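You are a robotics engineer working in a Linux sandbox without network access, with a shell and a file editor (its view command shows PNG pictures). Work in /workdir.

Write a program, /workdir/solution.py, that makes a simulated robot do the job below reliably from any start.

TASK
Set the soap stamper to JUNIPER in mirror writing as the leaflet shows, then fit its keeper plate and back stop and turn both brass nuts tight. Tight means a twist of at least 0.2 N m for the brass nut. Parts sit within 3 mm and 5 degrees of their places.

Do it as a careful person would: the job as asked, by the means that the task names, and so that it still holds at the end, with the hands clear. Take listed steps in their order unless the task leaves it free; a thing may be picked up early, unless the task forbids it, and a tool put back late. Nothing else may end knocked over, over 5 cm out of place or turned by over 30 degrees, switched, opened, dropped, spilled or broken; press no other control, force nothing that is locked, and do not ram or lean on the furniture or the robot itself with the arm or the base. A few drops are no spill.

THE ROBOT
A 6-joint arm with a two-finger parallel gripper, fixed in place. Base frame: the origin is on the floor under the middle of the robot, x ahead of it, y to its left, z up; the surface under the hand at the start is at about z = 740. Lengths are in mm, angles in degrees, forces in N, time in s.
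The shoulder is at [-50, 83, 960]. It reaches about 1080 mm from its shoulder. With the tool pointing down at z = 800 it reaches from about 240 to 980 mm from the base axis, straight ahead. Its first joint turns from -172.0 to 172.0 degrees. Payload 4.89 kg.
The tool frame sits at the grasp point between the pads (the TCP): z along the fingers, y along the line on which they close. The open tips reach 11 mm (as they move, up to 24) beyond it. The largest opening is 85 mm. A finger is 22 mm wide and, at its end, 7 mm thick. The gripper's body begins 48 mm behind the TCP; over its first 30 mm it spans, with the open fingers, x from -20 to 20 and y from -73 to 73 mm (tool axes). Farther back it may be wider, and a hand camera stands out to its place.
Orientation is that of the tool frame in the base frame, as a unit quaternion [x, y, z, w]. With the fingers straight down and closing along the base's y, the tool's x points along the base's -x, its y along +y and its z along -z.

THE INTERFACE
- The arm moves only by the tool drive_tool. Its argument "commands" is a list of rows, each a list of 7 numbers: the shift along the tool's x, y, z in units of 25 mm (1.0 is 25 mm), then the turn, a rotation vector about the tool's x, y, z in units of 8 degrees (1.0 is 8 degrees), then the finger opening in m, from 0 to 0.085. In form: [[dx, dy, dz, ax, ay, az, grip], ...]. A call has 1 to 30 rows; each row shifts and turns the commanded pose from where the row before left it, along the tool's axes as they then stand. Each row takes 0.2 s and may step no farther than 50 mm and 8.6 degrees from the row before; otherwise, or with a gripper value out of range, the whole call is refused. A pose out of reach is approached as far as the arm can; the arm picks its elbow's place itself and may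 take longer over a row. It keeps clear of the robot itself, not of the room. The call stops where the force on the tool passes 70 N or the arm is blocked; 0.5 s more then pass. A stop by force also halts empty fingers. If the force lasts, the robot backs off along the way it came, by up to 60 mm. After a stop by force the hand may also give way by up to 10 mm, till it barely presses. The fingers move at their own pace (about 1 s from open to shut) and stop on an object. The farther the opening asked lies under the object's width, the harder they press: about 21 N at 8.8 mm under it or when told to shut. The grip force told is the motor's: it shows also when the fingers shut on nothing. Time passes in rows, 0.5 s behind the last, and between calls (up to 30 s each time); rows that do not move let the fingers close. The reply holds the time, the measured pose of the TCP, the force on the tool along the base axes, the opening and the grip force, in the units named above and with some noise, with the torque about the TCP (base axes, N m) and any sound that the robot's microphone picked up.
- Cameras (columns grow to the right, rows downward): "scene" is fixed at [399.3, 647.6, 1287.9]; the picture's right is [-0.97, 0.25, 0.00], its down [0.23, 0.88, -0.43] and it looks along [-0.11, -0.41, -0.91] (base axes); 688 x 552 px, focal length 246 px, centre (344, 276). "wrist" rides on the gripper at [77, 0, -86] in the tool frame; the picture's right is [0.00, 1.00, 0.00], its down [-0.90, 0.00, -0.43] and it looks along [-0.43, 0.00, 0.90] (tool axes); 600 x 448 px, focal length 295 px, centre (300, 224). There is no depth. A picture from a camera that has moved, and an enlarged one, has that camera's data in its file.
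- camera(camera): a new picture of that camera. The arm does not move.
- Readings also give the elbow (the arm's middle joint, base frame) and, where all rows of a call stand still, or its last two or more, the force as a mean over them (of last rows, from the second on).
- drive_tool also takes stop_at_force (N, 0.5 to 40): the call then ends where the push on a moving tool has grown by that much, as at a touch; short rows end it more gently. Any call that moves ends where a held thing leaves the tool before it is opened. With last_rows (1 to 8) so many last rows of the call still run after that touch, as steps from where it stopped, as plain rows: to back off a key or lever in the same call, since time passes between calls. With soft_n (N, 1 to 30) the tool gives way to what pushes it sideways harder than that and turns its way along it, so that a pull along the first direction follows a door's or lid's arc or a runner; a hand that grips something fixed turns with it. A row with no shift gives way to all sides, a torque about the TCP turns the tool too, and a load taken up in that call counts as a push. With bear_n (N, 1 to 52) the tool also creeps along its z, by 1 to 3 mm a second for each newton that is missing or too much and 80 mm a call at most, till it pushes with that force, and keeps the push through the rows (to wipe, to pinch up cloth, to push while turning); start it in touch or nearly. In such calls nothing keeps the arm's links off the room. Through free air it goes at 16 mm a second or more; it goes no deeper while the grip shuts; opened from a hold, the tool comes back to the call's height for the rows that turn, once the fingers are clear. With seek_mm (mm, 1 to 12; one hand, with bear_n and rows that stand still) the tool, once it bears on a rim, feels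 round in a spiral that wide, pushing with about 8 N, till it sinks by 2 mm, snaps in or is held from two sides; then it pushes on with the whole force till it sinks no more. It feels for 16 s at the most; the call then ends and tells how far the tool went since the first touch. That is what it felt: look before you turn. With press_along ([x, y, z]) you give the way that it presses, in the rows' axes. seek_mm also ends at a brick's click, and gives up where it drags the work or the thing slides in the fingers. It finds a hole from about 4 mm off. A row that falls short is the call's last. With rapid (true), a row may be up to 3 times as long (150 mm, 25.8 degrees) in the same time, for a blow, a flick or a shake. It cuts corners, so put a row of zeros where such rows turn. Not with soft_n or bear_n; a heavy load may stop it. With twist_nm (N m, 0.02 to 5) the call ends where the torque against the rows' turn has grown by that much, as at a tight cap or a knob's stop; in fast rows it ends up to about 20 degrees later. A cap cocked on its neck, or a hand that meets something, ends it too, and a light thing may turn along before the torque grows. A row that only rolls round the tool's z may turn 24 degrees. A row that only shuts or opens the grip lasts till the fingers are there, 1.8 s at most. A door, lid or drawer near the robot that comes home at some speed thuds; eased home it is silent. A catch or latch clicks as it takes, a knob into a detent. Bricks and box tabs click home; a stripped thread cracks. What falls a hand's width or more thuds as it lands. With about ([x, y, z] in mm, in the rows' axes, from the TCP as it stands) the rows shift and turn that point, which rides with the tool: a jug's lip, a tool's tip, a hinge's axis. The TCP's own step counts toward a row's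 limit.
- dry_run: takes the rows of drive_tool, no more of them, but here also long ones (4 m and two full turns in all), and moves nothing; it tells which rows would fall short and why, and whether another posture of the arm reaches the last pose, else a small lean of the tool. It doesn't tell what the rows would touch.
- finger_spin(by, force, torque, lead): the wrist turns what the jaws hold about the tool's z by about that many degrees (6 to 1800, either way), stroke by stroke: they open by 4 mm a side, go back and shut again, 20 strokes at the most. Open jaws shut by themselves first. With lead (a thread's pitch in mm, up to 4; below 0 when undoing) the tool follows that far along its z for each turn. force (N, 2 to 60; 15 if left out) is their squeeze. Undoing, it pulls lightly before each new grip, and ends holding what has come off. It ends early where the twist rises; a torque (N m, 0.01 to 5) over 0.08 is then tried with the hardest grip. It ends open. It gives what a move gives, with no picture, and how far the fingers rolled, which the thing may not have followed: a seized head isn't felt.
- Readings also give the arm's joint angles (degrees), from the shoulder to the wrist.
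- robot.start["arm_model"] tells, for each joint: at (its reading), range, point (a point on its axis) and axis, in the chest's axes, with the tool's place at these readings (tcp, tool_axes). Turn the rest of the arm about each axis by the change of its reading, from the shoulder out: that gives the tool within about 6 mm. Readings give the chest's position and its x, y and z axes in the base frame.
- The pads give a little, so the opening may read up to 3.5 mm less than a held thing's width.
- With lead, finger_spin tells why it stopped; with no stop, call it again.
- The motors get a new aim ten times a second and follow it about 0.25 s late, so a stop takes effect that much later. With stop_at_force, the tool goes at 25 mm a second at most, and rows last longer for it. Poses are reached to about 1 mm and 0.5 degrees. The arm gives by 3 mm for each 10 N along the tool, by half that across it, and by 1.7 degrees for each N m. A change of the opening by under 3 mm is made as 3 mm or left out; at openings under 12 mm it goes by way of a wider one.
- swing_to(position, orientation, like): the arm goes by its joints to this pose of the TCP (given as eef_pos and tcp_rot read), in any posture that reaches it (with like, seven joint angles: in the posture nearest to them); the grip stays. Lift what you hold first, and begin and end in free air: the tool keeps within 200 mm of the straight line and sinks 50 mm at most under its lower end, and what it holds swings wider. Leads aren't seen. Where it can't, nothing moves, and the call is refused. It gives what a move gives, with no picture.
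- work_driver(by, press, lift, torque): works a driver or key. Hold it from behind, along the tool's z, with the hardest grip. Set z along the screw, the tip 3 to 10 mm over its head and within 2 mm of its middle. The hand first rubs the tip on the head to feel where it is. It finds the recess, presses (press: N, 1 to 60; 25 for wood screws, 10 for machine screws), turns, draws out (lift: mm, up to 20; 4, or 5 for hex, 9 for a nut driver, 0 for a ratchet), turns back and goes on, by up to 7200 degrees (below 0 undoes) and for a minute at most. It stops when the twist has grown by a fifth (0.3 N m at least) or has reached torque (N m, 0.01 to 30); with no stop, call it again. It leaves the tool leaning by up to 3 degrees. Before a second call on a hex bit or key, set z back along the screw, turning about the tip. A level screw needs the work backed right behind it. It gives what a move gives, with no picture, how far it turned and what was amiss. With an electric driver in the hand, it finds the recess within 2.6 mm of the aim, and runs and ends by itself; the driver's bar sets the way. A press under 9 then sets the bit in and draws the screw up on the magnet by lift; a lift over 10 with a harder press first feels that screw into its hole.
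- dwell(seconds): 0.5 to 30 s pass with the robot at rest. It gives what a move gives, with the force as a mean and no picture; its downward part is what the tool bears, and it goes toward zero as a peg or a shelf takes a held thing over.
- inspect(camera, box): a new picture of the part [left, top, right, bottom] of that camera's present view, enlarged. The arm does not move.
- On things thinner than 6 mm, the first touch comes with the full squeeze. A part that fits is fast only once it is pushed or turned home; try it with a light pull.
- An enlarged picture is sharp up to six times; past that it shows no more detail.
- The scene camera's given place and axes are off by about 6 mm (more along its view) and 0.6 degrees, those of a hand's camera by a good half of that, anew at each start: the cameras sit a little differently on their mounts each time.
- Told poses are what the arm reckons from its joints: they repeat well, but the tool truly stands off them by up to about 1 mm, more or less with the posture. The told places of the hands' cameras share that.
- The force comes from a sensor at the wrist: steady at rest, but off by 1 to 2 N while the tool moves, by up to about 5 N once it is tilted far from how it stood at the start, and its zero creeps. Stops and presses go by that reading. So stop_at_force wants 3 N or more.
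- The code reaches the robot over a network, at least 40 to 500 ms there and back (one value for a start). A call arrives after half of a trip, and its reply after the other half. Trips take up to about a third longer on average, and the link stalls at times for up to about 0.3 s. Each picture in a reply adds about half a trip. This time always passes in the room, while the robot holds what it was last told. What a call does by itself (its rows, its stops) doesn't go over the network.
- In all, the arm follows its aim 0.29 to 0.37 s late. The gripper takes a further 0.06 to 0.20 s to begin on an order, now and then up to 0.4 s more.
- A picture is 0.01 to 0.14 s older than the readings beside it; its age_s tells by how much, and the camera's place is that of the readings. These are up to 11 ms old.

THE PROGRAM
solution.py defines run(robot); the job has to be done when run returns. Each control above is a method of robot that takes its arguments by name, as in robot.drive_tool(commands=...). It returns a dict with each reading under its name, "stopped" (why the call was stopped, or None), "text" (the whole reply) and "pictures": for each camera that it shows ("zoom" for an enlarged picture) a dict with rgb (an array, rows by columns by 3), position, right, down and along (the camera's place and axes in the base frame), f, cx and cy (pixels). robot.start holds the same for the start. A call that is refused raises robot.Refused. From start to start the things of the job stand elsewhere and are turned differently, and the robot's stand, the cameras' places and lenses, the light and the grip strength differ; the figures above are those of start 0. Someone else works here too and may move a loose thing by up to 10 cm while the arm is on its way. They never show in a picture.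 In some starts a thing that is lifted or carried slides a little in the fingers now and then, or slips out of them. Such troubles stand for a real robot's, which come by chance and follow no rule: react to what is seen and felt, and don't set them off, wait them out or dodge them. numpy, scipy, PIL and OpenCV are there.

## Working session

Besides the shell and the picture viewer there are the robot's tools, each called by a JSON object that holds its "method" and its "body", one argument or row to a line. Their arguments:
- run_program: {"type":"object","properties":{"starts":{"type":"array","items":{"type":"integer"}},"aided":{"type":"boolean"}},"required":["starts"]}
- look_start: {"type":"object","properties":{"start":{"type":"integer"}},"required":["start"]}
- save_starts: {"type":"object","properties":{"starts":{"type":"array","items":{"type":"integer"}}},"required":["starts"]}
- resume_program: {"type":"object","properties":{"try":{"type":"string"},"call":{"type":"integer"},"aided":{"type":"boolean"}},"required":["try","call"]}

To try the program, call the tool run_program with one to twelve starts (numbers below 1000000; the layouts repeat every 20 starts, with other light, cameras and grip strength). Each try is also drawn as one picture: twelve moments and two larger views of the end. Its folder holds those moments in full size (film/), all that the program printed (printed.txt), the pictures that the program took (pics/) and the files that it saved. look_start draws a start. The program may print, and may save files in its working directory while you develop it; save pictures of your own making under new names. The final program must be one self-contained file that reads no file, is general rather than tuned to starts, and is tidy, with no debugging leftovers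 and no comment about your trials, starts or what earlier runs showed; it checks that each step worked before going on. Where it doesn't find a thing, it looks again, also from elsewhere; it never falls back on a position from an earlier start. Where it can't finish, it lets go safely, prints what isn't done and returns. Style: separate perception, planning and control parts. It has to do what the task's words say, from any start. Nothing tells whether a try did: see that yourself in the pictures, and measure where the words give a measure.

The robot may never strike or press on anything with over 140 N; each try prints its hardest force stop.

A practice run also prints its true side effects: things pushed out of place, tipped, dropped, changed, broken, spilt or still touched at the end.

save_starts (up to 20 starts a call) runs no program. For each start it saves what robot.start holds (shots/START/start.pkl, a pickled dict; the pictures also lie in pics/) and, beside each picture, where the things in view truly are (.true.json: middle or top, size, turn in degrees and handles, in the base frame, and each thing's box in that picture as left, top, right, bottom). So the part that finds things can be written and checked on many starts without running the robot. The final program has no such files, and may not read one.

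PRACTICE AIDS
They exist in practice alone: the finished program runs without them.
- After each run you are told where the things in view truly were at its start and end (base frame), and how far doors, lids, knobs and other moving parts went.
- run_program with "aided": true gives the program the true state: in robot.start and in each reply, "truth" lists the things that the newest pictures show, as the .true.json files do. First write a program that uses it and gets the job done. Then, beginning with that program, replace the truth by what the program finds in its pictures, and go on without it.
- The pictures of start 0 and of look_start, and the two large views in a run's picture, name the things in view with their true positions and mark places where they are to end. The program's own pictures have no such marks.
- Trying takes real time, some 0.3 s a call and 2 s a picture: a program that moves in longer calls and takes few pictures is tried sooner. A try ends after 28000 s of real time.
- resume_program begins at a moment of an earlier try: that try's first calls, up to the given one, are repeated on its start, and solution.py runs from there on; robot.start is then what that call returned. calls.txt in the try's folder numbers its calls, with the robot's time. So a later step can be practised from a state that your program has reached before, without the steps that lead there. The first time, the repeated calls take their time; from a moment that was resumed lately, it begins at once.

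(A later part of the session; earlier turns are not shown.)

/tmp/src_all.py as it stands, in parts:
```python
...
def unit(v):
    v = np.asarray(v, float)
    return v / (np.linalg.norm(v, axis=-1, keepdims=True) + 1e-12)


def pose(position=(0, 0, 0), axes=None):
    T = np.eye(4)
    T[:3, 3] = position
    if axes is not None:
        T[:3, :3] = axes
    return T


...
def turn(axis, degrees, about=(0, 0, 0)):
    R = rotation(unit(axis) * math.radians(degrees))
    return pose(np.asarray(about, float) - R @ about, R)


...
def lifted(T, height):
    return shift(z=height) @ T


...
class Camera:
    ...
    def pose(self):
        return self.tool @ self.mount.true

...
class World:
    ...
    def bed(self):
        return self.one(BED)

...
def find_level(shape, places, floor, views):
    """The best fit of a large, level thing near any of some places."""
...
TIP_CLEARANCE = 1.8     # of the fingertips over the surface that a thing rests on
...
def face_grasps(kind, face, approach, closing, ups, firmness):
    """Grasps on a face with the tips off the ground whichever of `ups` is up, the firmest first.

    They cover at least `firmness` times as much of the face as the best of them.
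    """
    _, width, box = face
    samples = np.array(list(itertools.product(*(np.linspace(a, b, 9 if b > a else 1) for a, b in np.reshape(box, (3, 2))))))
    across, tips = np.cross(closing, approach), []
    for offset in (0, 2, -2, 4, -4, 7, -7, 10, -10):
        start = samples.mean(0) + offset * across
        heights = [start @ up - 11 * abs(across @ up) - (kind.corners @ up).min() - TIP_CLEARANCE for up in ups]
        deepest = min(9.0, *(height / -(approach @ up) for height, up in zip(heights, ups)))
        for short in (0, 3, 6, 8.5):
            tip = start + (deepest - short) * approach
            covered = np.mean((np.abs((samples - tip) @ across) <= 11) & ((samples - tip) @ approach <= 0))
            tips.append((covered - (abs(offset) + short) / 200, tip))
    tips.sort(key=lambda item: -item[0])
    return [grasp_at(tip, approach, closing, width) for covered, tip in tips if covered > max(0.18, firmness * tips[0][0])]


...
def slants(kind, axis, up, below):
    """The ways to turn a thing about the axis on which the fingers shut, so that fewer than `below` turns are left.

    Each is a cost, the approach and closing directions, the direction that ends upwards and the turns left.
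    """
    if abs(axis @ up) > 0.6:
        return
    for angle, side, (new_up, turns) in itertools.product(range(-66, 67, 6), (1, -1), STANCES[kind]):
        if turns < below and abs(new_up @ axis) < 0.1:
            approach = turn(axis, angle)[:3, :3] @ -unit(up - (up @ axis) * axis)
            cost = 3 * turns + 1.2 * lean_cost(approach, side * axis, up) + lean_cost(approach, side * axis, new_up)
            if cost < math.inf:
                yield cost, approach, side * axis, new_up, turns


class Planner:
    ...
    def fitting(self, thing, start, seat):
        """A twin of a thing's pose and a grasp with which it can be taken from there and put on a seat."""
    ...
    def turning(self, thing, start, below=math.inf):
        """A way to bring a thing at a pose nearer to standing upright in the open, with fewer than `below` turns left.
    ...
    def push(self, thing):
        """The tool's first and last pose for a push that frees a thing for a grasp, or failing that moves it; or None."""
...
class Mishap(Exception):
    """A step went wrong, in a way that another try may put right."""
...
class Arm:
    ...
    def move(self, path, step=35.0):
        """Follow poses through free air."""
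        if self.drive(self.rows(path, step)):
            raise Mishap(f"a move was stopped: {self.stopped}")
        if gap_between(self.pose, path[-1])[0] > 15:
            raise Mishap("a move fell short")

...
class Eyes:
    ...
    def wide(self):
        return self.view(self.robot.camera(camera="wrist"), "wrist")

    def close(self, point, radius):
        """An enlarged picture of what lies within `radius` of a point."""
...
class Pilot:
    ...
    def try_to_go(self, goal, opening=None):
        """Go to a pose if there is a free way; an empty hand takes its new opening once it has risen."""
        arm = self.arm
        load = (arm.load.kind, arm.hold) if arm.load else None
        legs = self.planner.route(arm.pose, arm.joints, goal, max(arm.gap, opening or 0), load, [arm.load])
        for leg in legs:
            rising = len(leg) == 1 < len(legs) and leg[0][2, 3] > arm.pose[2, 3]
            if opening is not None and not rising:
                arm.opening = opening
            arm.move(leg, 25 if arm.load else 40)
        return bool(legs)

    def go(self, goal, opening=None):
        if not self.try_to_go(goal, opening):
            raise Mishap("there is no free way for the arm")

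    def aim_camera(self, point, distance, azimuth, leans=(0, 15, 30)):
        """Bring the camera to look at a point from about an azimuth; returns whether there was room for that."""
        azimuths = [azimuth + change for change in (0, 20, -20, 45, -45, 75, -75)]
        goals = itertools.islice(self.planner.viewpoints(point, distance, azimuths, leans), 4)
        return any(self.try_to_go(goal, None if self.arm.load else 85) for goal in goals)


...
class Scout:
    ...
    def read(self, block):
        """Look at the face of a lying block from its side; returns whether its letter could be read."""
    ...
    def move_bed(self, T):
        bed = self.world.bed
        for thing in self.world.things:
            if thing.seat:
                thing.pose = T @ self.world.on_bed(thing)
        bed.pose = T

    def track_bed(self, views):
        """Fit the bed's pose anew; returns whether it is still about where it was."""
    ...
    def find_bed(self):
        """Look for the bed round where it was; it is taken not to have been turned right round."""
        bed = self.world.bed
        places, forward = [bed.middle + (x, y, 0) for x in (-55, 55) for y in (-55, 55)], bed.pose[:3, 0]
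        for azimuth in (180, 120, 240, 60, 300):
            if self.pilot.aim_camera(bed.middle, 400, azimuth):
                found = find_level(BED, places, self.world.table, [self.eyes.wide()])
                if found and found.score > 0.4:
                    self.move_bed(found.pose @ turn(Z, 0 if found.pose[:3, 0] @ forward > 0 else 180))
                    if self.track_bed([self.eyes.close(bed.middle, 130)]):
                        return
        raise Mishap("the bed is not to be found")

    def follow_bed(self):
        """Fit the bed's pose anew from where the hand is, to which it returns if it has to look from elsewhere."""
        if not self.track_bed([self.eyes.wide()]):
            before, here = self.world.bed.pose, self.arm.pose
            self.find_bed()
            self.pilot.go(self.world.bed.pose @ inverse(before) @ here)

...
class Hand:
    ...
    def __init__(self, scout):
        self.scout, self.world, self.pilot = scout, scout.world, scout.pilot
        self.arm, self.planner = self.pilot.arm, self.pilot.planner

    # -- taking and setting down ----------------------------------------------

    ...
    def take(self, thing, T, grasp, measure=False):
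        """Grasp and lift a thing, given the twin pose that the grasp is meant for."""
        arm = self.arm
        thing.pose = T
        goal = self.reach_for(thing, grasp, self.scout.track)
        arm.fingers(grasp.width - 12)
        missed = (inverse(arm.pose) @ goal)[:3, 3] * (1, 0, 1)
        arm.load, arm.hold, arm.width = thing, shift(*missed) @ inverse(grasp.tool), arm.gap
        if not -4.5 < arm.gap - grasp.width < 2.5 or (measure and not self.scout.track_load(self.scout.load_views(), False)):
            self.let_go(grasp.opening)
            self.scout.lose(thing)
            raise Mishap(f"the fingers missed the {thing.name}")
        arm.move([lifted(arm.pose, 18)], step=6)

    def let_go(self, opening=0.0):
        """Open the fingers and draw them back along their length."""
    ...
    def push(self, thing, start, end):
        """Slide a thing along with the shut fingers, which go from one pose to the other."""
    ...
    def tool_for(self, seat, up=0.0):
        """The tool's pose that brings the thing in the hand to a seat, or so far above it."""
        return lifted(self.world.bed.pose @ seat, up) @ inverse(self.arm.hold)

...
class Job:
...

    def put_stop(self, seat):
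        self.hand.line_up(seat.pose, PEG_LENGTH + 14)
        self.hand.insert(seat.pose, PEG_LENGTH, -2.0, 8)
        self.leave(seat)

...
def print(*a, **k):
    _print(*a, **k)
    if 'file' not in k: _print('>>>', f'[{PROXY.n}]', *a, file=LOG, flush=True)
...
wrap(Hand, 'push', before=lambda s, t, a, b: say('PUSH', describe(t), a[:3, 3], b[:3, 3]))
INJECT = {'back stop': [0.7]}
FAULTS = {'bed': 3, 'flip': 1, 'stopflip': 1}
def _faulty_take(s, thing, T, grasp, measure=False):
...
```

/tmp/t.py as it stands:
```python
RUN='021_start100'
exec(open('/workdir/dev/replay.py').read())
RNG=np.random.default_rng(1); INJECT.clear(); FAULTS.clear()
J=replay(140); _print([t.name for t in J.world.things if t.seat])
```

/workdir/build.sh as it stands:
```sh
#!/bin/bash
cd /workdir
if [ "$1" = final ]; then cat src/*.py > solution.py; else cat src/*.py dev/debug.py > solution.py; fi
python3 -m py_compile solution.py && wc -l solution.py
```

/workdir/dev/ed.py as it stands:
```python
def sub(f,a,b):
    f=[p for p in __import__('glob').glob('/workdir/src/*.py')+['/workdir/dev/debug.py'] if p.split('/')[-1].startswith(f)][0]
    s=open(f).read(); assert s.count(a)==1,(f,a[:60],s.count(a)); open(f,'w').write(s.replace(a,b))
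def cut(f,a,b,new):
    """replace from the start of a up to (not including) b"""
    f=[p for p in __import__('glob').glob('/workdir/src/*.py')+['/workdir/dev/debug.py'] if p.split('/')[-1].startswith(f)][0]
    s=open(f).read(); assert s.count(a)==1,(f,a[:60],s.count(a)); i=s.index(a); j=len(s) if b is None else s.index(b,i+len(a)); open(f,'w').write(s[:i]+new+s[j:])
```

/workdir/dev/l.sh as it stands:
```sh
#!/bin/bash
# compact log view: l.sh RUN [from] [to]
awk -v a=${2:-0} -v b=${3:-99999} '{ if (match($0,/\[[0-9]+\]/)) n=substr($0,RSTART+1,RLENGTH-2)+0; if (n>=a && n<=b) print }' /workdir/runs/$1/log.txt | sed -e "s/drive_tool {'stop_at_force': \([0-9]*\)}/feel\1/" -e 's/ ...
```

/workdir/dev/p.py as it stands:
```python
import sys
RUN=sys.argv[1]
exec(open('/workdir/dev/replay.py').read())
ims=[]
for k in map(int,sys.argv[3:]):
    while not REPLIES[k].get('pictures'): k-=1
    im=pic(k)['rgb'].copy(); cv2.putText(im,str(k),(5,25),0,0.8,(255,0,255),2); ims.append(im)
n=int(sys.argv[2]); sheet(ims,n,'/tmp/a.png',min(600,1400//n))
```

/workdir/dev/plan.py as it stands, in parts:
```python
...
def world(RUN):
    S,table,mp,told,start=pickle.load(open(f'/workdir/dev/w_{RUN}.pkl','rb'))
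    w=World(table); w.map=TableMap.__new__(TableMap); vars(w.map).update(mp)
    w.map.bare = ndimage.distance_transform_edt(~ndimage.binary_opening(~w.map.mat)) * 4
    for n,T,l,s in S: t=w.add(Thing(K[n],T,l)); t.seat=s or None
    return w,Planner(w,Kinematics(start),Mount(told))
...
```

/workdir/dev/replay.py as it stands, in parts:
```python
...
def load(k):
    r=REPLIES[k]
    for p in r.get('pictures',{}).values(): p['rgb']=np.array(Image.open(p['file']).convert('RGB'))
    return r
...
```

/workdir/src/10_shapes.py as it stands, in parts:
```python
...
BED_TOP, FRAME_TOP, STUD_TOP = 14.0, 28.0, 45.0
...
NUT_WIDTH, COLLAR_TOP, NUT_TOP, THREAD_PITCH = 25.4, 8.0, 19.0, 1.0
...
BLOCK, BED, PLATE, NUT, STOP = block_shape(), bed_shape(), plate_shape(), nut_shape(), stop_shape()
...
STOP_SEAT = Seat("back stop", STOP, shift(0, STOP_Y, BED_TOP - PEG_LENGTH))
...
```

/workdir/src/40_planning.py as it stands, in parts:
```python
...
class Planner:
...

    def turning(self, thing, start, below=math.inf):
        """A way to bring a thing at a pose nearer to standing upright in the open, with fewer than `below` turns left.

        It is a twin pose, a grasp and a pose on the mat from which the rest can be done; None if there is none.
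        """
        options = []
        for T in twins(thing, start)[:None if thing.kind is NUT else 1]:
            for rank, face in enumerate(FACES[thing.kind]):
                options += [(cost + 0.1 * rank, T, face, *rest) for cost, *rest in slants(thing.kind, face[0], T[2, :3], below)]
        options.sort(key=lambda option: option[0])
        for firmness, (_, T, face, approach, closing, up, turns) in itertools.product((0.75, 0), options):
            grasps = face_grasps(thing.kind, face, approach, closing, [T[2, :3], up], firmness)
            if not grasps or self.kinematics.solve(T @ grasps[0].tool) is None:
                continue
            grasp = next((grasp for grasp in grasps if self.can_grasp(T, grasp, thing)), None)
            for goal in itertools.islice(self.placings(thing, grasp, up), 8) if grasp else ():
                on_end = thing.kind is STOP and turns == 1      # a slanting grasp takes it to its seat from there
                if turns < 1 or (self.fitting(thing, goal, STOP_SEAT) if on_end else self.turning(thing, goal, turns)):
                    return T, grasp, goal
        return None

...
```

```bash
cd /workdir; grep "  bed \|FAULT\|TAKE\|finger_spin" runs/024_start145/log.txt | sed 's/  */ /g' | cut -c1-100 | awk '/bed True/{s=$4 $5 $7; if (0) next} {print}' | tail -32; python3 - <<'EOF'
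import pickle
for run in ('024_start145','024_start146'):
    R=pickle.load(open(f'/workdir/runs/{run}/replies.pkl','rb')); last=None
    for k,r in enumerate(R):
        for t in r.get('truth') or []:
            if t['name']=='stamp bed':
                c=(t['centre'][0],t['centre'][1],t['yaw'])
                if c!=last: print(run,k,c); last=c
EOF
```

```text
[229] TAKE block [560.1 367.2 746.7] tilt 90 s0.87 ~letter r d=[ 0.15 1.21 -0.27] tilt 90 dyaw 29.0 
[244] TAKE block R [439.1 337.1 753.3] tilt 0 s0.82 ~letter r d=[ 1.09 1.08 -0.69] tilt 0 dyaw -0.2 
[258] bed True [573.26 153.58 739.91] -142.73 s0.89
[266] bed True [573.07 153.25 739.89] -142.77 s0.89
[269] bed True [573.14 153.66 739.75] -142.72 s0.93
[270] TAKE keeper plate [ 599.8 -104.2 763.5] tilt 0 s0.80 ~keeper pl d=[-0.22 0.81 -0.45] tilt 0 dy
[284] bed True [573.07 153.46 739.85] -142.65 s0.86
[291] bed True [573.39 153.72 739.68] -142.73 s0.91
[292] TAKE nut [697.6 -24.6 758.2] tilt 0 s0.95 ~brass nut d=[0.59 0.44 0.21] tilt 0 dyaw -78.4 lean
[304] bed True [573.44 153.1 739.95] -142.76 s0.83
[309] finger_spin {'by': 1700, 'lead': 1.0, 'torque': 0.08} stop= F=[-0.6, 0.0, -0.5] Tz=-0.02 p=[50
[310] finger_spin {'by': 630.0, 'lead': 1.0, 'torque': 0.08} stop= F=[-0.3, 0.1, -0.2] Tz=0.0 p=[509
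[313] bed True [573.25 153.2 739.98] -142.74 s0.84
[314] TAKE nut [ 637.6 -208.8 758.2] tilt 0 s0.82 ~brass nut d=[0.58 0.25 0.22] tilt 0 dyaw 160.6 le
[327] bed True [573.4 153.35 739.82] -142.73 s0.94
[332] finger_spin {'by': 1700, 'lead': 1.0, 'torque': 0.08} stop= F=[0.5, 0.3, 0.3] Tz=0.0 p=[636.5,
[333] finger_spin {'by': 640.0, 'lead': 1.0, 'torque': 0.08} stop= F=[-0.4, 0.7, -0.1] Tz=0.0 p=[637
[336] bed True [573.4 153.28 739.85] -142.81 s0.86
[337] TAKE back stop [ 679.1 -119.9 775.3] tilt 0 s0.82 ~back stop d=[ 0.13 0.15 -0.68] tilt 0 dyaw 
[345] FAULT bed 85
[350] bed False [596.39 234.65 739.85] -153.14 s0.09
[354] bed True [565.56 170.25 739.63] -132.37 s0.85
[358] bed True [566.31 170.07 739.92] -132.32 s0.69
[365] bed True [566.04 170.36 739.84] -132.35 s0.80
[368] bed True [565.65 169.96 739.77] -132.31 s0.73
[373] finger_spin {'by': 1080, 'lead': 1.0, 'torque': 0.08} stop=t the wrist rose to the torque ask 
[374] finger_spin {'by': 90, 'lead': 1.0, 'torque': 0.32, 'force': 45} stop=t the wrist rose to the 
[377] bed True [566.02 170. 739.92] -132.44 s0.89
[380] bed True [566.19 170.15 739.78] -132.45 s0.82
[385] finger_spin {'by': 1080, 'lead': 1.0, 'torque': 0.08} stop=t the wrist rose to the torque ask 
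[386] finger_spin {'by': 90, 'lead': 1.0, 'torque': 0.32, 'force': 45} stop=t the wrist rose to the 
[389] bed True [565.6 169.97 739.78] -132.31 s0.86
024_start145 0 (573.0, 153.0, -143.0)
024_start145 347 (568.0, 166.0, -135.0)
024_start145 351 (567.0, 167.0, -134.0)
024_start145 352 (566.0, 169.0, -132.0)
024_start145 373 (565.0, 169.0, -132.0)
024_start146 0 (562.0, 152.0, 163.0)
024_start146 421 (562.0, 153.0, 162.0)
024_start146 585 (562.0, 154.0, 162.0)
024_start146 744 (563.0, 154.0, 161.0)
024_start146 806 (563.0, 155.0, 161.0)
```

```bash
cd /workdir && dev/l.sh 024_start146 0 9999 | grep "FAULT\|Mishap\|TAKE\|row doubt\|PUSH" | sed 's/ ~.*lean/ lean/' | cut -c1-80 | awk 'NR>3' | head -70
```

```text
[140] TAKE block N [438.3 480.3 753.2] tilt 0 s0.82 lean 0 w18.0 o34.0 cpu 40
[164] TAKE block I [560.6 371.8 753.1] tilt 0 s0.85 lean 0 w18.0 o34.0 cpu 40
[172] FAULT bed 90
[194] TAKE block P [663.7 508. 753.1] tilt 0 s0.73 lean 0 w18.0 o34.0 cpu 43
>>> [196] Mishap: the block P is not where it was
[212] TAKE block P [660. 501.7 761.7] tilt 0 s0.86 lean 0 w18.0 o34.0 cpu 49
[235] TAKE block E [674.8 314. 761.7] tilt 0 s0.82 lean 0 w18.0 o34.0 cpu 49
[258] TAKE block R [608.7 348.3 762.2] tilt 0 s0.87 lean 0 w18.0 o34.0 cpu 50
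[266] FAULT flip block R
>>> [279] Mishap: the block R did not go in
[291] row doubtful [] [ 42.8 28.79 14.71 0.78 -13.16 -27.51]
[291] TAKE block R [462. 0.4 753.2] tilt 0 s0.90 lean 0 w18.0 o34.0 cpu 51
[316] row doubtful [] [ 42.82 28.81 14.72 0.79 -13.17 -27.5 -42.6 ]
[316] TAKE keeper plate [ 609.9 -149.7 763.4] tilt 0 s0.81 lean 0 w44.0 o51.0 cp
[338] TAKE nut [689.5 -52.5 757.6] tilt 0 s0.88 lean 0 w25.4 o41.4 cpu 53
[360] TAKE nut [ 690.1 -246.8 757.6] tilt 0 s0.85 lean 0 w25.4 o41.4 cpu 53
[382] TAKE back stop [ 561.6 -193.2 764.4] tilt 0 s0.85 lean 0 w14.0 o30.0 cpu 5
[390] FAULT bed 29
>>> [394] Mishap: the back stop slipped from the fingers
[409] FAULT stopflip
[417] PUSH back stop [491.9 148. 746.5] tilt 90 s0.63 ~letter j d=[-29.1 -17. -2
[436] TAKE back stop [528.7 41. 746.4] tilt 90 s0.80 lean 24 w40.0 o56.0 cpu 155
>>> [438] Mishap: the back stop is the other way round
[439] TAKE back stop [529.5 51.4 746.6] tilt 90 s0.75 lean 24 w40.0 o56.0 cpu 15
[581] PUSH back stop [492. 149. 746.5] tilt 90 s0.65 ~letter j d=[-28.95 -16.99 
[708] PUSH back stop [492.5 150.1 746.4] tilt 90 s0.66 ~letter j d=[-29.53 -16.9
[740] PUSH back stop [492.6 150.5 746.5] tilt 90 s0.69 ~letter j d=[-29.42 -16.5
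[802] PUSH back stop [492.7 151.3 746.5] tilt 90 s0.68 ~letter j d=[-29.34 -16.7
[913] PUSH back stop [493. 151.8 746.4] tilt 90 s0.72 ~letter j d=[-29.03 -16.19
[1314] TAKE back stop [462.8 23.7 784.4] tilt 90 s0.76 lean 52 w14.0 o30.0 cpu 1
```

```bash
cd /workdir && for s in 143 148; do grep -B5 -A3 "no free way" runs/024_start$s/log.txt | sed 's/  */ /g' | cut -c1-130; done; cat runs/024_start*/log.txt | grep " least\|loadleast" | sed 's/^\[[0-9]*\] *//' | grep -v "block\|nut" | awk '{k=$1" "$2; a[k]=a[k]" "$(NF-1)"/"$NF} END{for(k in a) print k":"a[k]}'
```

```text
[237] drive_tool {'stop_at_force': 7} stop= F=[-0.2, 0.3, 0.5] Tz=0.01 p=[680.0, 468.6, 808.9] gap=33.8
[238] drive_tool {'stop_at_force': 7} stop= F=[-0.2, 0.0, 0.1] Tz=0.03 p=[680.6, 469.2, 789.5] gap=33.8
[240] load [ 0.06 -0. -0.01] [-0.1 0.7 0.1] s0.88 d=[ 0.01 -0.52 -0.06] tilt 0 dyaw -0.3
[240] loadleast block 0.88 0.86
[241] FAULT bed 25
>>> [241] Mishap: there is no free way for the arm
[242] SET [438. 480. 740.] lean 1
[246] drive_tool {'stop_at_force': 3} stop=row 10: the force on the tool chan F=[-0.4, 0.1, 0.8] Tz=0.02 p=[440.4, 484.2, 780.2] g
[249] glance block E [437.1 480.2 753.7] tilt 0 s0.80 ~letter e d=[ 0.08 -0.84 -0.32] tilt 0 dyaw -1.9 sure
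[141] drive_tool {'stop_at_force': 7} stop= F=[-0.2, 0.2, 0.1] Tz=0.0 p=[459.6, 571.6, 798.9] gap=35.7
[142] drive_tool {'stop_at_force': 7} stop= F=[-0.3, -0.1, 0.2] Tz=-0.01 p=[459.1, 571.0, 780.2] gap=35.7
[144] load [-0.38 0.51 -0. ] [-0. 0.5 0.1] s0.89 d=[-0.06 -0.42 -0.93] tilt 0 dyaw -0.4
[144] loadleast block 0.89 0.86
[145] FAULT flip block J
>>> [145] Mishap: there is no free way for the arm
[146] SET [462. 576. 740.] lean 0
[149] drive_tool {'stop_at_force': 3} stop=row 9: the force on the tool chang F=[-0.2, 0.1, 0.7] Tz=-0.01 p=[465.1, 578.9, 780.1] 
[152] glance block J [461.9 574.9 753.1] tilt 0 s0.75 ~letter j d=[-0.15 -0.06 -0.94] tilt 0 dyaw -1.6 sure
least back: 0.84/0.82 0.84/0.82 0.81/0.73 0.89/0.85 0.91/0.88 0.75/0.59 0.79/0.65 0.96/0.96 0.81/0.70 0.80/0.62 0.76/0.60 0.89/0.82 0.85/0.75 0.89/0.85 0.84/0.81 0.84/0.75 0.85/0.82 0.77/0.60 0.90/0.84 0.82/0.79 0.88/0.77 0.91/0.87 0.75/0.57 0.87/0.78 0.88/0.85 0.89/0.79 0.80/0.77 0.83/0.81 0.83/0.77
loadleast keeper: 0.82/0.82 0.75/0.51 0.77/0.77 0.75/0.62 0.72/0.55 0.76/0.62 0.76/0.60 0.75/0.51 0.77/0.72 0.78/0.72 0.73/0.56 0.77/0.71 0.75/0.68 0.76/0.60 0.78/0.64 0.73/0.72 0.78/0.68
least keeper: 0.82/0.74 0.80/0.80 0.80/0.77 0.87/0.86 0.83/0.76 0.80/0.68 0.80/0.78 0.78/0.64 0.76/0.73 0.76/0.63 0.80/0.72 0.78/0.74 0.79/0.69 0.78/0.75 0.81/0.72 0.78/0.75 0.75/0.75 0.77/0.77 0.80/0.76 0.80/0.75 0.80/0.73 0.75/0.71 0.80/0.77
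loadleast back: 0.80/0.67 0.70/0.66 0.76/0.60 0.63/0.60 0.68/0.66 0.80/0.70 0.74/0.67 0.63/0.63 0.78/0.78 0.74/0.70 0.69/0.60 0.58/0.53 0.57/0.53 0.79/0.71 0.77/0.71 0.76/0.73 0.80/0.72 0.80/0.77 0.80/0.78 0.82/0.77 0.84/0.76
```

```bash
cd /workdir && dev/l.sh 024_start151 690 900 | grep -v "least\| at \[\|feel\|look_over\|glance\|lose\|  bed" | cut -c1-135 | head -48
```

```text
[693] load [ 0.02 0.01 -0.05] [0.1 0. 0. ] s0.90 d=[-0.69 -0.24 -1.03] tilt 0 dyaw -0.2
[694] bed True [623.9 163.54 739.69] -40.13 s0.90
[703] bed True [623.77 163.74 740.06] -40.18 s0.87
[704] track block E [602.5 181.5 767.6] tilt 0 s0.92 ~letter e d=[-0.46 -0.49 -0.37] tilt 0 dyaw 1.0 [-27.7 -0.12 14.06] r[-0. 0. 1.2]
[704] TAKE block R [462.6 120.3 753.1] tilt 0 s0.90 ~letter r d=[-0.4 -0.66 -0.88] tilt 0 dyaw 0.4 lean 0 w18.0 o34.0 cpu 129
[706] track block R [462.6 120.6 753.2] tilt 0 s0.92 ~letter r d=[-0.39 -0.44 -0.77] tilt 0 dyaw -0.6 
[711] load [-0.21 -0.03 -0.01] [-0. 0.5 0. ] s0.88 d=[ 0.36 -0.18 -1.02] tilt 0 dyaw 0.3
[716] load [ 0.01 0.01 -0.04] [-0. 0.1 0.1] s0.89 d=[-0.58 -0.07 -0.63] tilt 0 dyaw -0.1
[717] bed True [623.77 163.65 739.89] -40.16 s0.90
[726] bed True [623.57 163.58 739.86] -40.16 s0.87
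[727] track block R [591.5 190.1 767.4] tilt 0 s0.89 ~letter r d=[-0.54 -0.86 -0.6 ] tilt 0 dyaw 0.3 [-41.68 -0.41 14.03] r[-0. 0. 0.4]
[729] bed True [623.88 164. 739.6 ] -40.12 s0.80
[730] row doubtful [] [ 42.93 28.95 14.97 0.83 -13.03 -27.14 -41.68]
[730] TAKE keeper plate [ 659. -100.2 763.4] tilt 0 s0.76 ~keeper pl d=[-0.97 -0.23 -0.6 ] tilt 0 dyaw 0.1 lean 0 w44.0 o60.0 cpu 130
[732] track keeper plate [ 659.5 -100.6 763.4] tilt 0 s0.81 ~keeper pl d=[-0.47 -0.65 -0.6 ] tilt 0 dyaw 0.3 
[738] load [ 0.36 -0.16 -0.03] [-0. 0.2 0.1] s0.75 d=[-0.39 -0.43 -0.65] tilt 0 dyaw 0.3
[741] drive_tool {} stop=row 14: the held thing left the to F=[-0.5, 2.3, -1.1] gap=31.6
>>> [741] Mishap: the keeper plate slipped from the fingers
[748] examine [626. 44. 755.] -> keeper plate [619.5 56.7 748.5] tilt 4 s0.88 ~keeper pl d=[-0.51 -0.25 -0.51] tilt 4 dyaw 180.0
[753] TAKE keeper plate [619.5 56.7 748.5] tilt 4 s0.88 ~keeper pl d=[-0.51 -0.25 -0.51] tilt 4 dyaw 180.0 lean 3 w12.0 o28.0 cpu 137
[755] track keeper plate [618.9 56.4 748.5] tilt 4 s0.78 ~keeper pl d=[-1.12 -0.6 -0.5 ] tilt 4 dyaw -179.9 
[760] drive_tool {} stop=row 3: the held thing left the too F=[-0.7, 2.0, -0.9] gap=0.0
>>> [760] Mishap: the keeper plate slipped from the fingers
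[767] examine [655. 21. 755.] -> keeper plate [614.6 53.1 749. ] tilt 5 s0.86 ~keeper pl d=[-0.39 0.08 -0.03] tilt 5 dyaw -179.7
[770] TAKE keeper plate [614.6 53.1 749. ] tilt 5 s0.86 ~keeper pl d=[-0.39 0.08 -0.03] tilt 5 dyaw -179.7 lean 7 w12.0 o28.0 cpu 143
[772] track keeper plate [614.3 53. 748.9] tilt 5 s0.75 ~keeper pl d=[-0.69 -0.03 -0.08] tilt 5 dyaw -179.3 
[777] drive_tool {} stop=row 3: the held thing left the too F=[-1.2, 1.9, -0.6] gap=0.0
>>> [777] Mishap: the keeper plate slipped from the fingers
[784] examine [656. 22. 755.] -> keeper plate [615. 53.3 748.8] tilt 5 s0.86 ~keeper pl d=[-0.04 -0.74 -0.19] tilt 5 dyaw -179.7
[787] TAKE keeper plate [615. 53.3 748.8] tilt 5 s0.86 ~keeper pl d=[-0.04 -0.74 -0.19] tilt 5 dyaw -179.7 lean 7 w12.0 o28.0 cpu 149
[789] track keeper plate [614.4 53.3 748.8] tilt 5 s0.77 ~keeper pl d=[-0.61 -0.66 -0.23] tilt 5 dyaw -179.3 
[794] drive_tool {} stop=row 3: the held thing left the too F=[-0.7, 2.0, -0.7] gap=0.0
>>> [794] Mishap: the keeper plate slipped from the fingers
[801] examine [660. 21. 755.] -> keeper plate [615.8 53.7 748.6] tilt 5 s0.86 ~keeper pl d=[-0.19 -0.33 -0.36] tilt 5 dyaw 179.7
[804] TAKE keeper plate [615.8 53.7 748.6] tilt 5 s0.86 ~keeper pl d=[-0.19 -0.33 -0.36] tilt 5 dyaw 179.7 lean 4 w12.0 o28.0 cpu 156
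[806] track keeper plate [615. 53.7 748.6] tilt 5 s0.80 ~keeper pl d=[-0.98 -0.33 -0.36] tilt 5 dyaw 179.9 
[811] drive_tool {} stop=row 3: the held thing left the too F=[-1.0, 1.8, -1.1] gap=0.0
>>> [811] Mishap: the keeper plate slipped from the fingers
[818] examine [657. 6. 755.] -> keeper plate [608.2 42.7 749. ] tilt 4 s0.89 ~keeper pl d=[-0.82 -0.26 0.03] tilt 4 dyaw 0.1
[821] TAKE keeper plate [608.2 42.7 749. ] tilt 4 s0.89 ~keeper pl d=[-0.82 -0.26 0.03] tilt 4 dyaw 0.1 lean 4 w44.0 o60.0 cpu 162
[823] track keeper plate [609.4 42.4 749.1] tilt 4 s0.80 ~keeper pl d=[ 0.35 -0.58 0.05] tilt 4 dyaw 0.3 
[829] load [ 0.48 0.16 -0.05] [-0. -0. -0.] s0.76 d=[ 0.72 -0.32 -0.33] tilt 4 dyaw -0.0
[835] load [0. 0.05 0.09] [ 0. -0.3 0.1] s0.78 d=[ 0.81 -0.24 -0.61] tilt 0 dyaw -0.2
[835] bed True [624.03 163.96 739.83] -40.22 s0.80
[842] bed True [624.22 163.64 739.34] -40.16 s0.94
[843] track keeper plate [623.4 163.3 770.2] tilt 0 s0.80 ~keeper pl d=[ 0.37 -0.69 -0.79] tilt 0 dyaw 0.1 [-0.44 -0.8 27.88] r[-0. 0. 
[843] TAKE nut [716.2 5.9 758.1] tilt 0 s0.91 ~brass nut d=[-0.84 -0.12 0.07] tilt 0 dyaw -98.9 lean 0 w25.4 o41.4 cpu 162
[845] track nut [717.2 6. 758.1] tilt 0 s0.87 ~brass nut d=[ 0.2 -0.01 0.1 ] tilt 0 dyaw -97.4 
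```

```bash
cd /workdir && python3 - <<'EOF'
import pickle
R=pickle.load(open('/workdir/runs/024_start151/replies.pkl','rb'))
for k in list(range(755,762))+list(range(773,778)):
    r=R[k]; t=[x for x in r.get('truth') or [] if 'keeper' in x['name']]
    print(k,r.get('eef_pos'),r.get('finger_gap'),r.get('gripper_force'),r.get('force'),r.get('wrist_torque'),(r.get('stopped') or '')[:40],t and (t[0]['centre'],t[0]['tilt'],t[0]['yaw']))
EOF
dev/l.sh 024_start151 753 761 | grep SET; python3 dev/p.py 024_start151 2 748 755 758 759
```

```text
755 None None None None None  ([620.0, 57.0, 749.0], 4, -42.0)
756 [610.0, 47.1, 815.7] 28.0 0.0 [-1.1, 2.2, -1.4] [-0.36, -0.12, 0.07]  ([620.0, 57.0, 749.0], 4, -42.0)
757 [610.2, 46.4, 793.1] 28.0 0.1 [-0.5, 2.0, -0.3] [-0.31, -0.05, 0.07]  ([620.0, 57.0, 749.0], 4, -42.0)
758 [609.4, 45.0, 773.6] 28.0 0.2 [-0.4, 1.6, -0.8] [-0.24, -0.03, 0.06]  ([620.0, 57.0, 749.0], 4, -42.0)
759 [609.4, 45.0, 773.8] 12.0 43.8 [-0.4, 1.6, -0.2] [-0.15, 0.03, 0.09]  ([619.0, 57.0, 749.0], 5, -42.0)
760 [609.1, 45.6, 791.3] 0.0 32.8 [-0.7, 2.0, -0.9] [-0.33, -0.07, 0.05] stopped in row 3: the held thing left th ([615.0, 53.0, 749.0], 5, -38.0)
761 [609.3, 45.4, 826.9] 0.0 33.5 [-0.9, 2.0, -0.8] [-0.34, -0.07, 0.05]  ([615.0, 53.0, 749.0], 5, -38.0)
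773 [600.9, 49.0, 815.6] 27.6 0.0 [-0.5, 1.6, -0.5] [-0.24, -0.07, 0.04]  ([615.0, 53.0, 749.0], 5, -38.0)
774 [602.5, 45.4, 793.9] 27.6 0.1 [-1.0, 1.8, -0.1] [-0.26, -0.1, 0.05]  ([615.0, 53.0, 749.0], 5, -38.0)
775 [603.1, 43.5, 773.6] 27.6 0.1 [-0.9, 1.5, -0.1] [-0.24, -0.1, 0.05]  ([615.0, 53.0, 749.0], 5, -38.0)
776 [603.2, 43.5, 774.2] 12.0 43.6 [-1.1, 1.5, 1.9] [-0.2, -0.18, 0.01]  ([615.0, 53.0, 749.0], 5, -37.0)
777 [603.2, 43.5, 790.9] 0.0 34.9 [-1.2, 1.9, -0.6] [-0.32, -0.17, 0.05] stopped in row 3: the held thing left th ([615.0, 54.0, 749.0], 5, -37.0)
```

View /tmp/a.png

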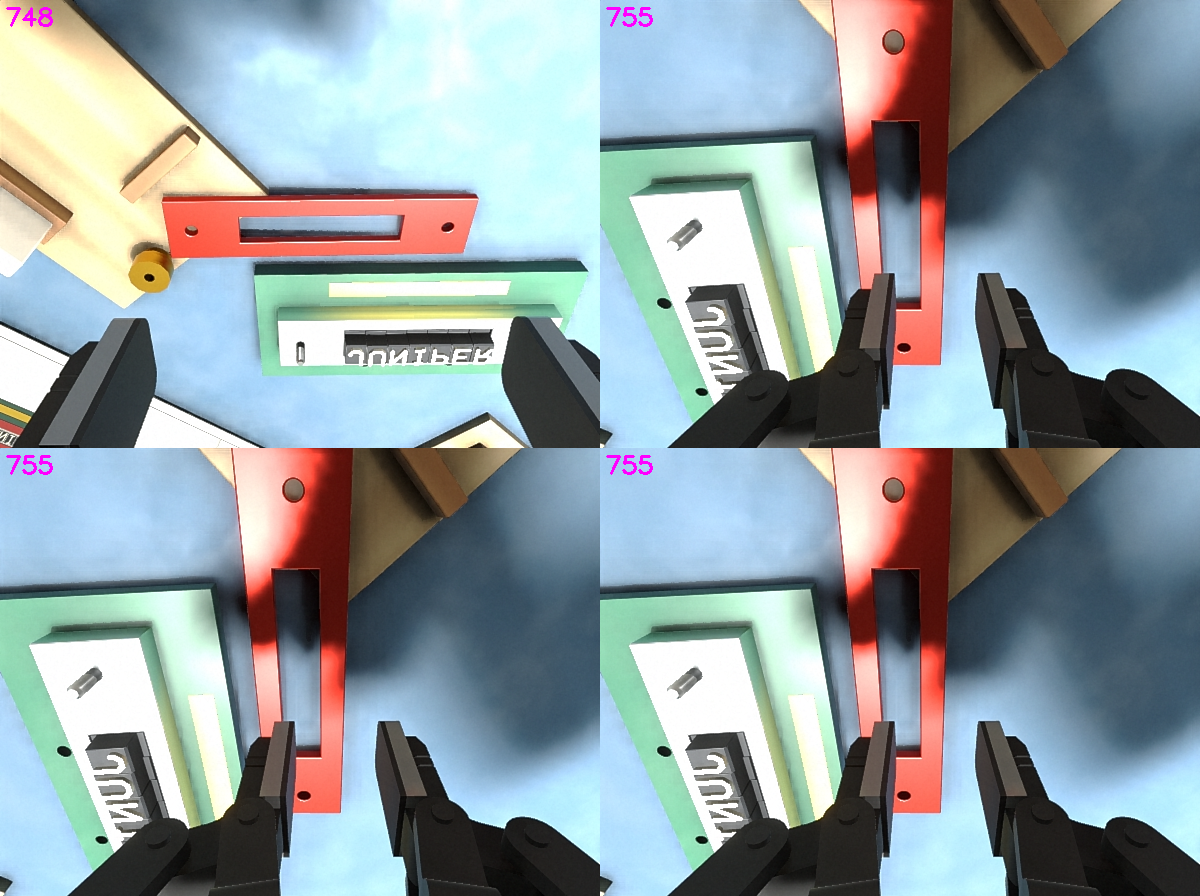

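```bash
cd /workdir && cat > /tmp/e5.py <<'EOF'
exec(open('/workdir/dev/ed.py').read())
sub('40','''    across, tips = np.cross(closing, approach), []
''','''    across, tips = np.cross(closing, approach), []
    clearance = TIP_CLEARANCE / (2.5 if kind is PLATE else 1)       # the pads need all of its thin edge
''')
sub('40','(kind.corners @ up).min() - TIP_CLEARANCE for up in ups]','(kind.corners @ up).min() - clearance for up in ups]')
sub('40','''            approach = turn(axis, angle)[:3, :3] @ -unit(up - (up @ axis) * axis)
''','''            approach = turn(axis, angle)[:3, :3] @ -new_up
''')
sub('70','''        self.arm, self.planner = self.pilot.arm, self.pilot.planner
''','''        self.arm, self.planner = self.pilot.arm, self.pilot.planner
        self.fumbles = 0        # failed grasps in a row
''')
sub('70','''        arm = self.arm
        thing.pose = T
''','''        arm = self.arm
        if self.fumbles >= 3 and (plan := self.planner.push(thing)):
            self.fumbles = 0
            self.push(thing, *plan)
            raise Mishap(f"the {thing.name} could not be held where it lay, and was pushed aside")
        self.fumbles += 1
        thing.pose = T
''')
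sub('70','''        arm.move([lifted(arm.pose, 18)], step=6)
''','''        arm.move([lifted(arm.pose, 18)], step=6)
        self.fumbles = 0
''')
sub('70','''    def put_stop(self, seat):
''','''    def put_stop(self, seat):
        self.pilot.go(self.hand.tool_for(seat.pose, STUD_TOP + NUT_TOP))       # it comes down beside the nuts: look first
        self.scout.follow_bed()
''')
cut('60','''        places, forward = [bed.middle''','''    def follow_bed(self):''','''        before, middle = bed.pose, bed.middle
        for azimuth in (180, 120, 240, 60, 300):
            if self.pilot.aim_camera(middle, 400, azimuth):
                places = [middle + (x, y, 0) for x in (-55, 55) for y in (-55, 55)]
                found = find_level(BED, places, self.world.table, [self.eyes.wide()])
                if found and found.score > 0.4:
                    self.move_bed(found.pose @ turn(Z, 0 if found.pose[:3, 0] @ before[:3, 0] > 0 else 180))
                    if self.track_bed([self.eyes.close(bed.middle, 130)]):
                        return
                    self.move_bed(before)
        raise Mishap("the bed is not to be found")

''')
sub('debug',"INJECT = {'back stop': [0.7]}","INJECT = {'keeper plate': [1.0, 0.3], 'back stop': [0.3], 'nut': [0.3, 0.3], 'block': [0.05] * 10}")
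sub('debug',"FAULTS = {'bed': 3, 'flip': 1, 'stopflip': 1}","FAULTS = {}")
EOF
python3 /tmp/e5.py && ./build.sh && cat dev/plan.py | head -40; cat dev/rand.py | head -50
```

```text
2471 solution.py
"""exec: source + world(RUN) from /tmp/w_RUN.pkl + solve(): the job at planner level"""
import sys,os,glob,pickle,time
_src=''.join(open(f).read() for f in sorted(glob.glob('/workdir/src/*.py'))); open('/tmp/src_all.py','w').write(_src); exec(compile(_src,'/tmp/src_all.py','exec'))
np.set_printoptions(precision=1,suppress=True,linewidth=200)
K={k.name:k for k in (BLOCK,NUT,STOP,PLATE,BED,TYPE_BOARD,FITTINGS_BOARD,LEAFLET)}
def world(RUN):
    S,table,mp,told,start=pickle.load(open(f'/workdir/dev/w_{RUN}.pkl','rb'))
    w=World(table); w.map=TableMap.__new__(TableMap); vars(w.map).update(mp)
    w.map.bare = ndimage.distance_transform_edt(~ndimage.binary_opening(~w.map.mat)) * 4
    for n,T,l,s in S: t=w.add(Thing(K[n],T,l)); t.seat=s or None
    return w,Planner(w,Kinematics(start),Mount(told))
def bring(P,thing,seat,log):
    w=P.world
    def turn_up(t):
        plan=P.turning(t,t.pose)
        if plan is None:
            o=P.obstacle(t)
            if o: log.append('obst'); return turn_up(o)
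            p=P.push(t)
            if not p: log.append('STUCK'); return False
            d=(p[1]-p[0])[:3,3]; d=d-4*unit(d); log.append(f'push{d} z{p[0][2,3]-24.2-w.table:.0f}'); t.pose=shift(*d)@t.pose
            pts=apply(lifted(t.pose,1.5),t.kind.points); t.pose=lifted(t.pose,-next((k for k in range(40) if P.room(pts-k*Z,0,[t])<1.6),0))
            return True
        T,g,goal=plan; log.append(f"{t.name}->{goal[:2,3].round()} turn(l{angle_between((T@g.tool)[:3,2],-Z):.0f},w{g.width:.0f},o{g.opening-g.width:.0f})"); t.pose=goal; return True
    for _ in range(7):
        if any(turn_up(o) for o in P.burdens(thing)): continue
        if P.fitting(thing,thing.pose,seat): thing.pose=w.bed.pose@seat.pose; thing.seat=seat; return True
        if not turn_up(thing): return False
    return False
"""rand.py first count: random scenes at planner level"""
exec(open('/workdir/dev/plan.py').read())
def touching(w,t,gap):
    for o in w.things:
        if o is t or np.linalg.norm(o.middle-t.middle)>o.kind.radius+t.kind.radius+2: continue
        pts=apply(lifted(t.pose,0.6+gap),t.kind.points)
        if o.kind.distance(apply(inverse(o.pose),pts)).min()<gap: return True
        if o.kind in SMALL and t.kind.distance(apply(inverse(t.pose),apply(o.pose,o.kind.points))).min()<gap: return True
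    return False
def toss(w,rng,kind,letter,board,xr,yr,rests,p):
    while True:
        R=turn(Z,rng.uniform(0,360))@rests[rng.choice(len(rests),p=p)]@turn(Z,180*rng.integers(2))
        m=apply(board.pose,(rng.uniform(*xr),rng.uniform(*yr),0))
        T=shift(*(m-apply(R,kind.middle))[:2])@R; f=w.floor(apply(T,kind.middle))
        T=lifted(T,f-kind.lowest(T)); t=Thing(kind,T,letter)
        if abs(w.floor(t.middle+(3,3,0))-f)+abs(w.floor(t.middle-(3,3,0))-f)<1 and not touching(w,t,0.3): return w.add(t)
def scene(seed):
    rng=np.random.default_rng(seed)
    w,P=world(['016_start44','016_start52','016_start49','016_start41'][seed%4])
    w.things=[t for t in w.things if t.kind in (BED,LEAFLET,TYPE_BOARD,FITTINGS_BOARD) or t.letter in ('A','L','T')]
    tb,fb=w.one(TYPE_BOARD),w.one(FITTINGS_BOARD)
    if tb.pose[0,1]<0: tb.pose=tb.pose@turn(Z,180)
    w.add(Thing(PLATE,fb.pose@shift(0,-40,RACK_TOP)))
    if rng.random()<.4: w.add(Thing(STOP,fb.pose@shift(0,40,RACK_TOP-PEG_LENGTH)))
    else: toss(w,rng,STOP,None,fb,(-90,170),(-110,70),RESTS[STOP][:3],(.55,.35,.1))
    for k in range(2): toss(w,rng,NUT,None,fb,(-150,170),(-110,80),RESTS[NUT],(.6,.3,.1))
    for l in WORD: toss(w,rng,BLOCK,l,tb,(-150,130),(-110,50),RESTS[BLOCK],(.55,.25,.1,.1))
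    for t in w.things: t.seat=None
    return w,P
if __name__=='__main__':
  a,n=map(int,sys.argv[1:3]); turns=0
  for seed in range(a,a+n):
    w,P=scene(seed); t0=time.time()
    for seat in (*BLOCK_SEATS,PLATE_SEAT,*NUT_SEATS,STOP_SEAT):
        t=next(t for t in w.all(seat.kind) if not t.seat and t.letter==seat.letter); log=[]; start=t.pose
        ok=bring(P,t,seat,log); turns+=len(log)
        if not ok:
            print(seed,seat.name,t.middle,f'tilt {t.tilt:.0f}',log[:3],'near',[(o.name,round(float(o.kind.distance(apply(inverse(o.pose),apply(t.pose,t.kind.points))).min()))) for o in w.things if o is not t and o.kind.distance(apply(inverse(o.pose),apply(t.pose,t.kind.points))).min()<25],f'{time.time()-t0:.0f}s',flush=True)
            t.pose=w.bed.pose@seat.pose; t.seat=seat
  print('turns per scene',turns/n)
```

```bash
cd /workdir && export OMP_NUM_THREADS=1 OPENBLAS_NUM_THREADS=1; (timeout 500 python3 dev/rand.py 0 25 | cut -c1-220) & (timeout 500 python3 dev/rand.py 25 25 | cut -c1-220); wait
```

```text
turns per scene 6.76
34 right nut [774.  -48.  752.3] tilt 90 ['nut->[783. -49.] turn(l0,w25,o16)', 'nut->[783. -49.] turn(l0,w25,o16)', 'nut->[783. -49.] turn(l0,w25,o16)'] near [] 4s
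turns per scene 7.6
```

```bash
cd /workdir && cat > /tmp/e6.py <<'EOF'
exec(open('/workdir/dev/ed.py').read())
sub('40','def turning(self, thing, start, below=math.inf):','def turning(self, thing, start, below=math.inf, firmnesses=(0.75, 0)):')
sub('40','itertools.product((0.75, 0), options):','itertools.product(firmnesses, options):')
sub('40','''                if turns < 1 or (self.fitting(thing, goal, STOP_SEAT) if on_end else self.turning(thing, goal, turns)):
''','''                if turns < 1 or (self.fitting(thing, goal, STOP_SEAT) if on_end else self.turning(thing, goal, turns, [firmness])):
''')
EOF
python3 /tmp/e6.py; export OMP_NUM_THREADS=1 OPENBLAS_NUM_THREADS=1; (timeout 560 python3 dev/rand.py 0 80 | cut -c1-260) & (timeout 560 python3 dev/rand.py 80 80 | cut -c1-260); wait
```

```text
turns per scene 6.875
129 block N [746.1 724.1 746.2] tilt 90 ['STUCK'] near [('type board', 2), ('block E', 22)] 11s
157 block U [714.4 592.6 761.9] tilt 0 ['STUCK'] near [('type board', 0), ('block T', 1), ('block I', 16), ('block E', 4), ('block R', 5)] 27s
turns per scene 7.425
```

```bash
cd /workdir && ./build.sh && python3 /tmp/t.py | tail -1
```

```text
2471 solution.py
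['block J']
```

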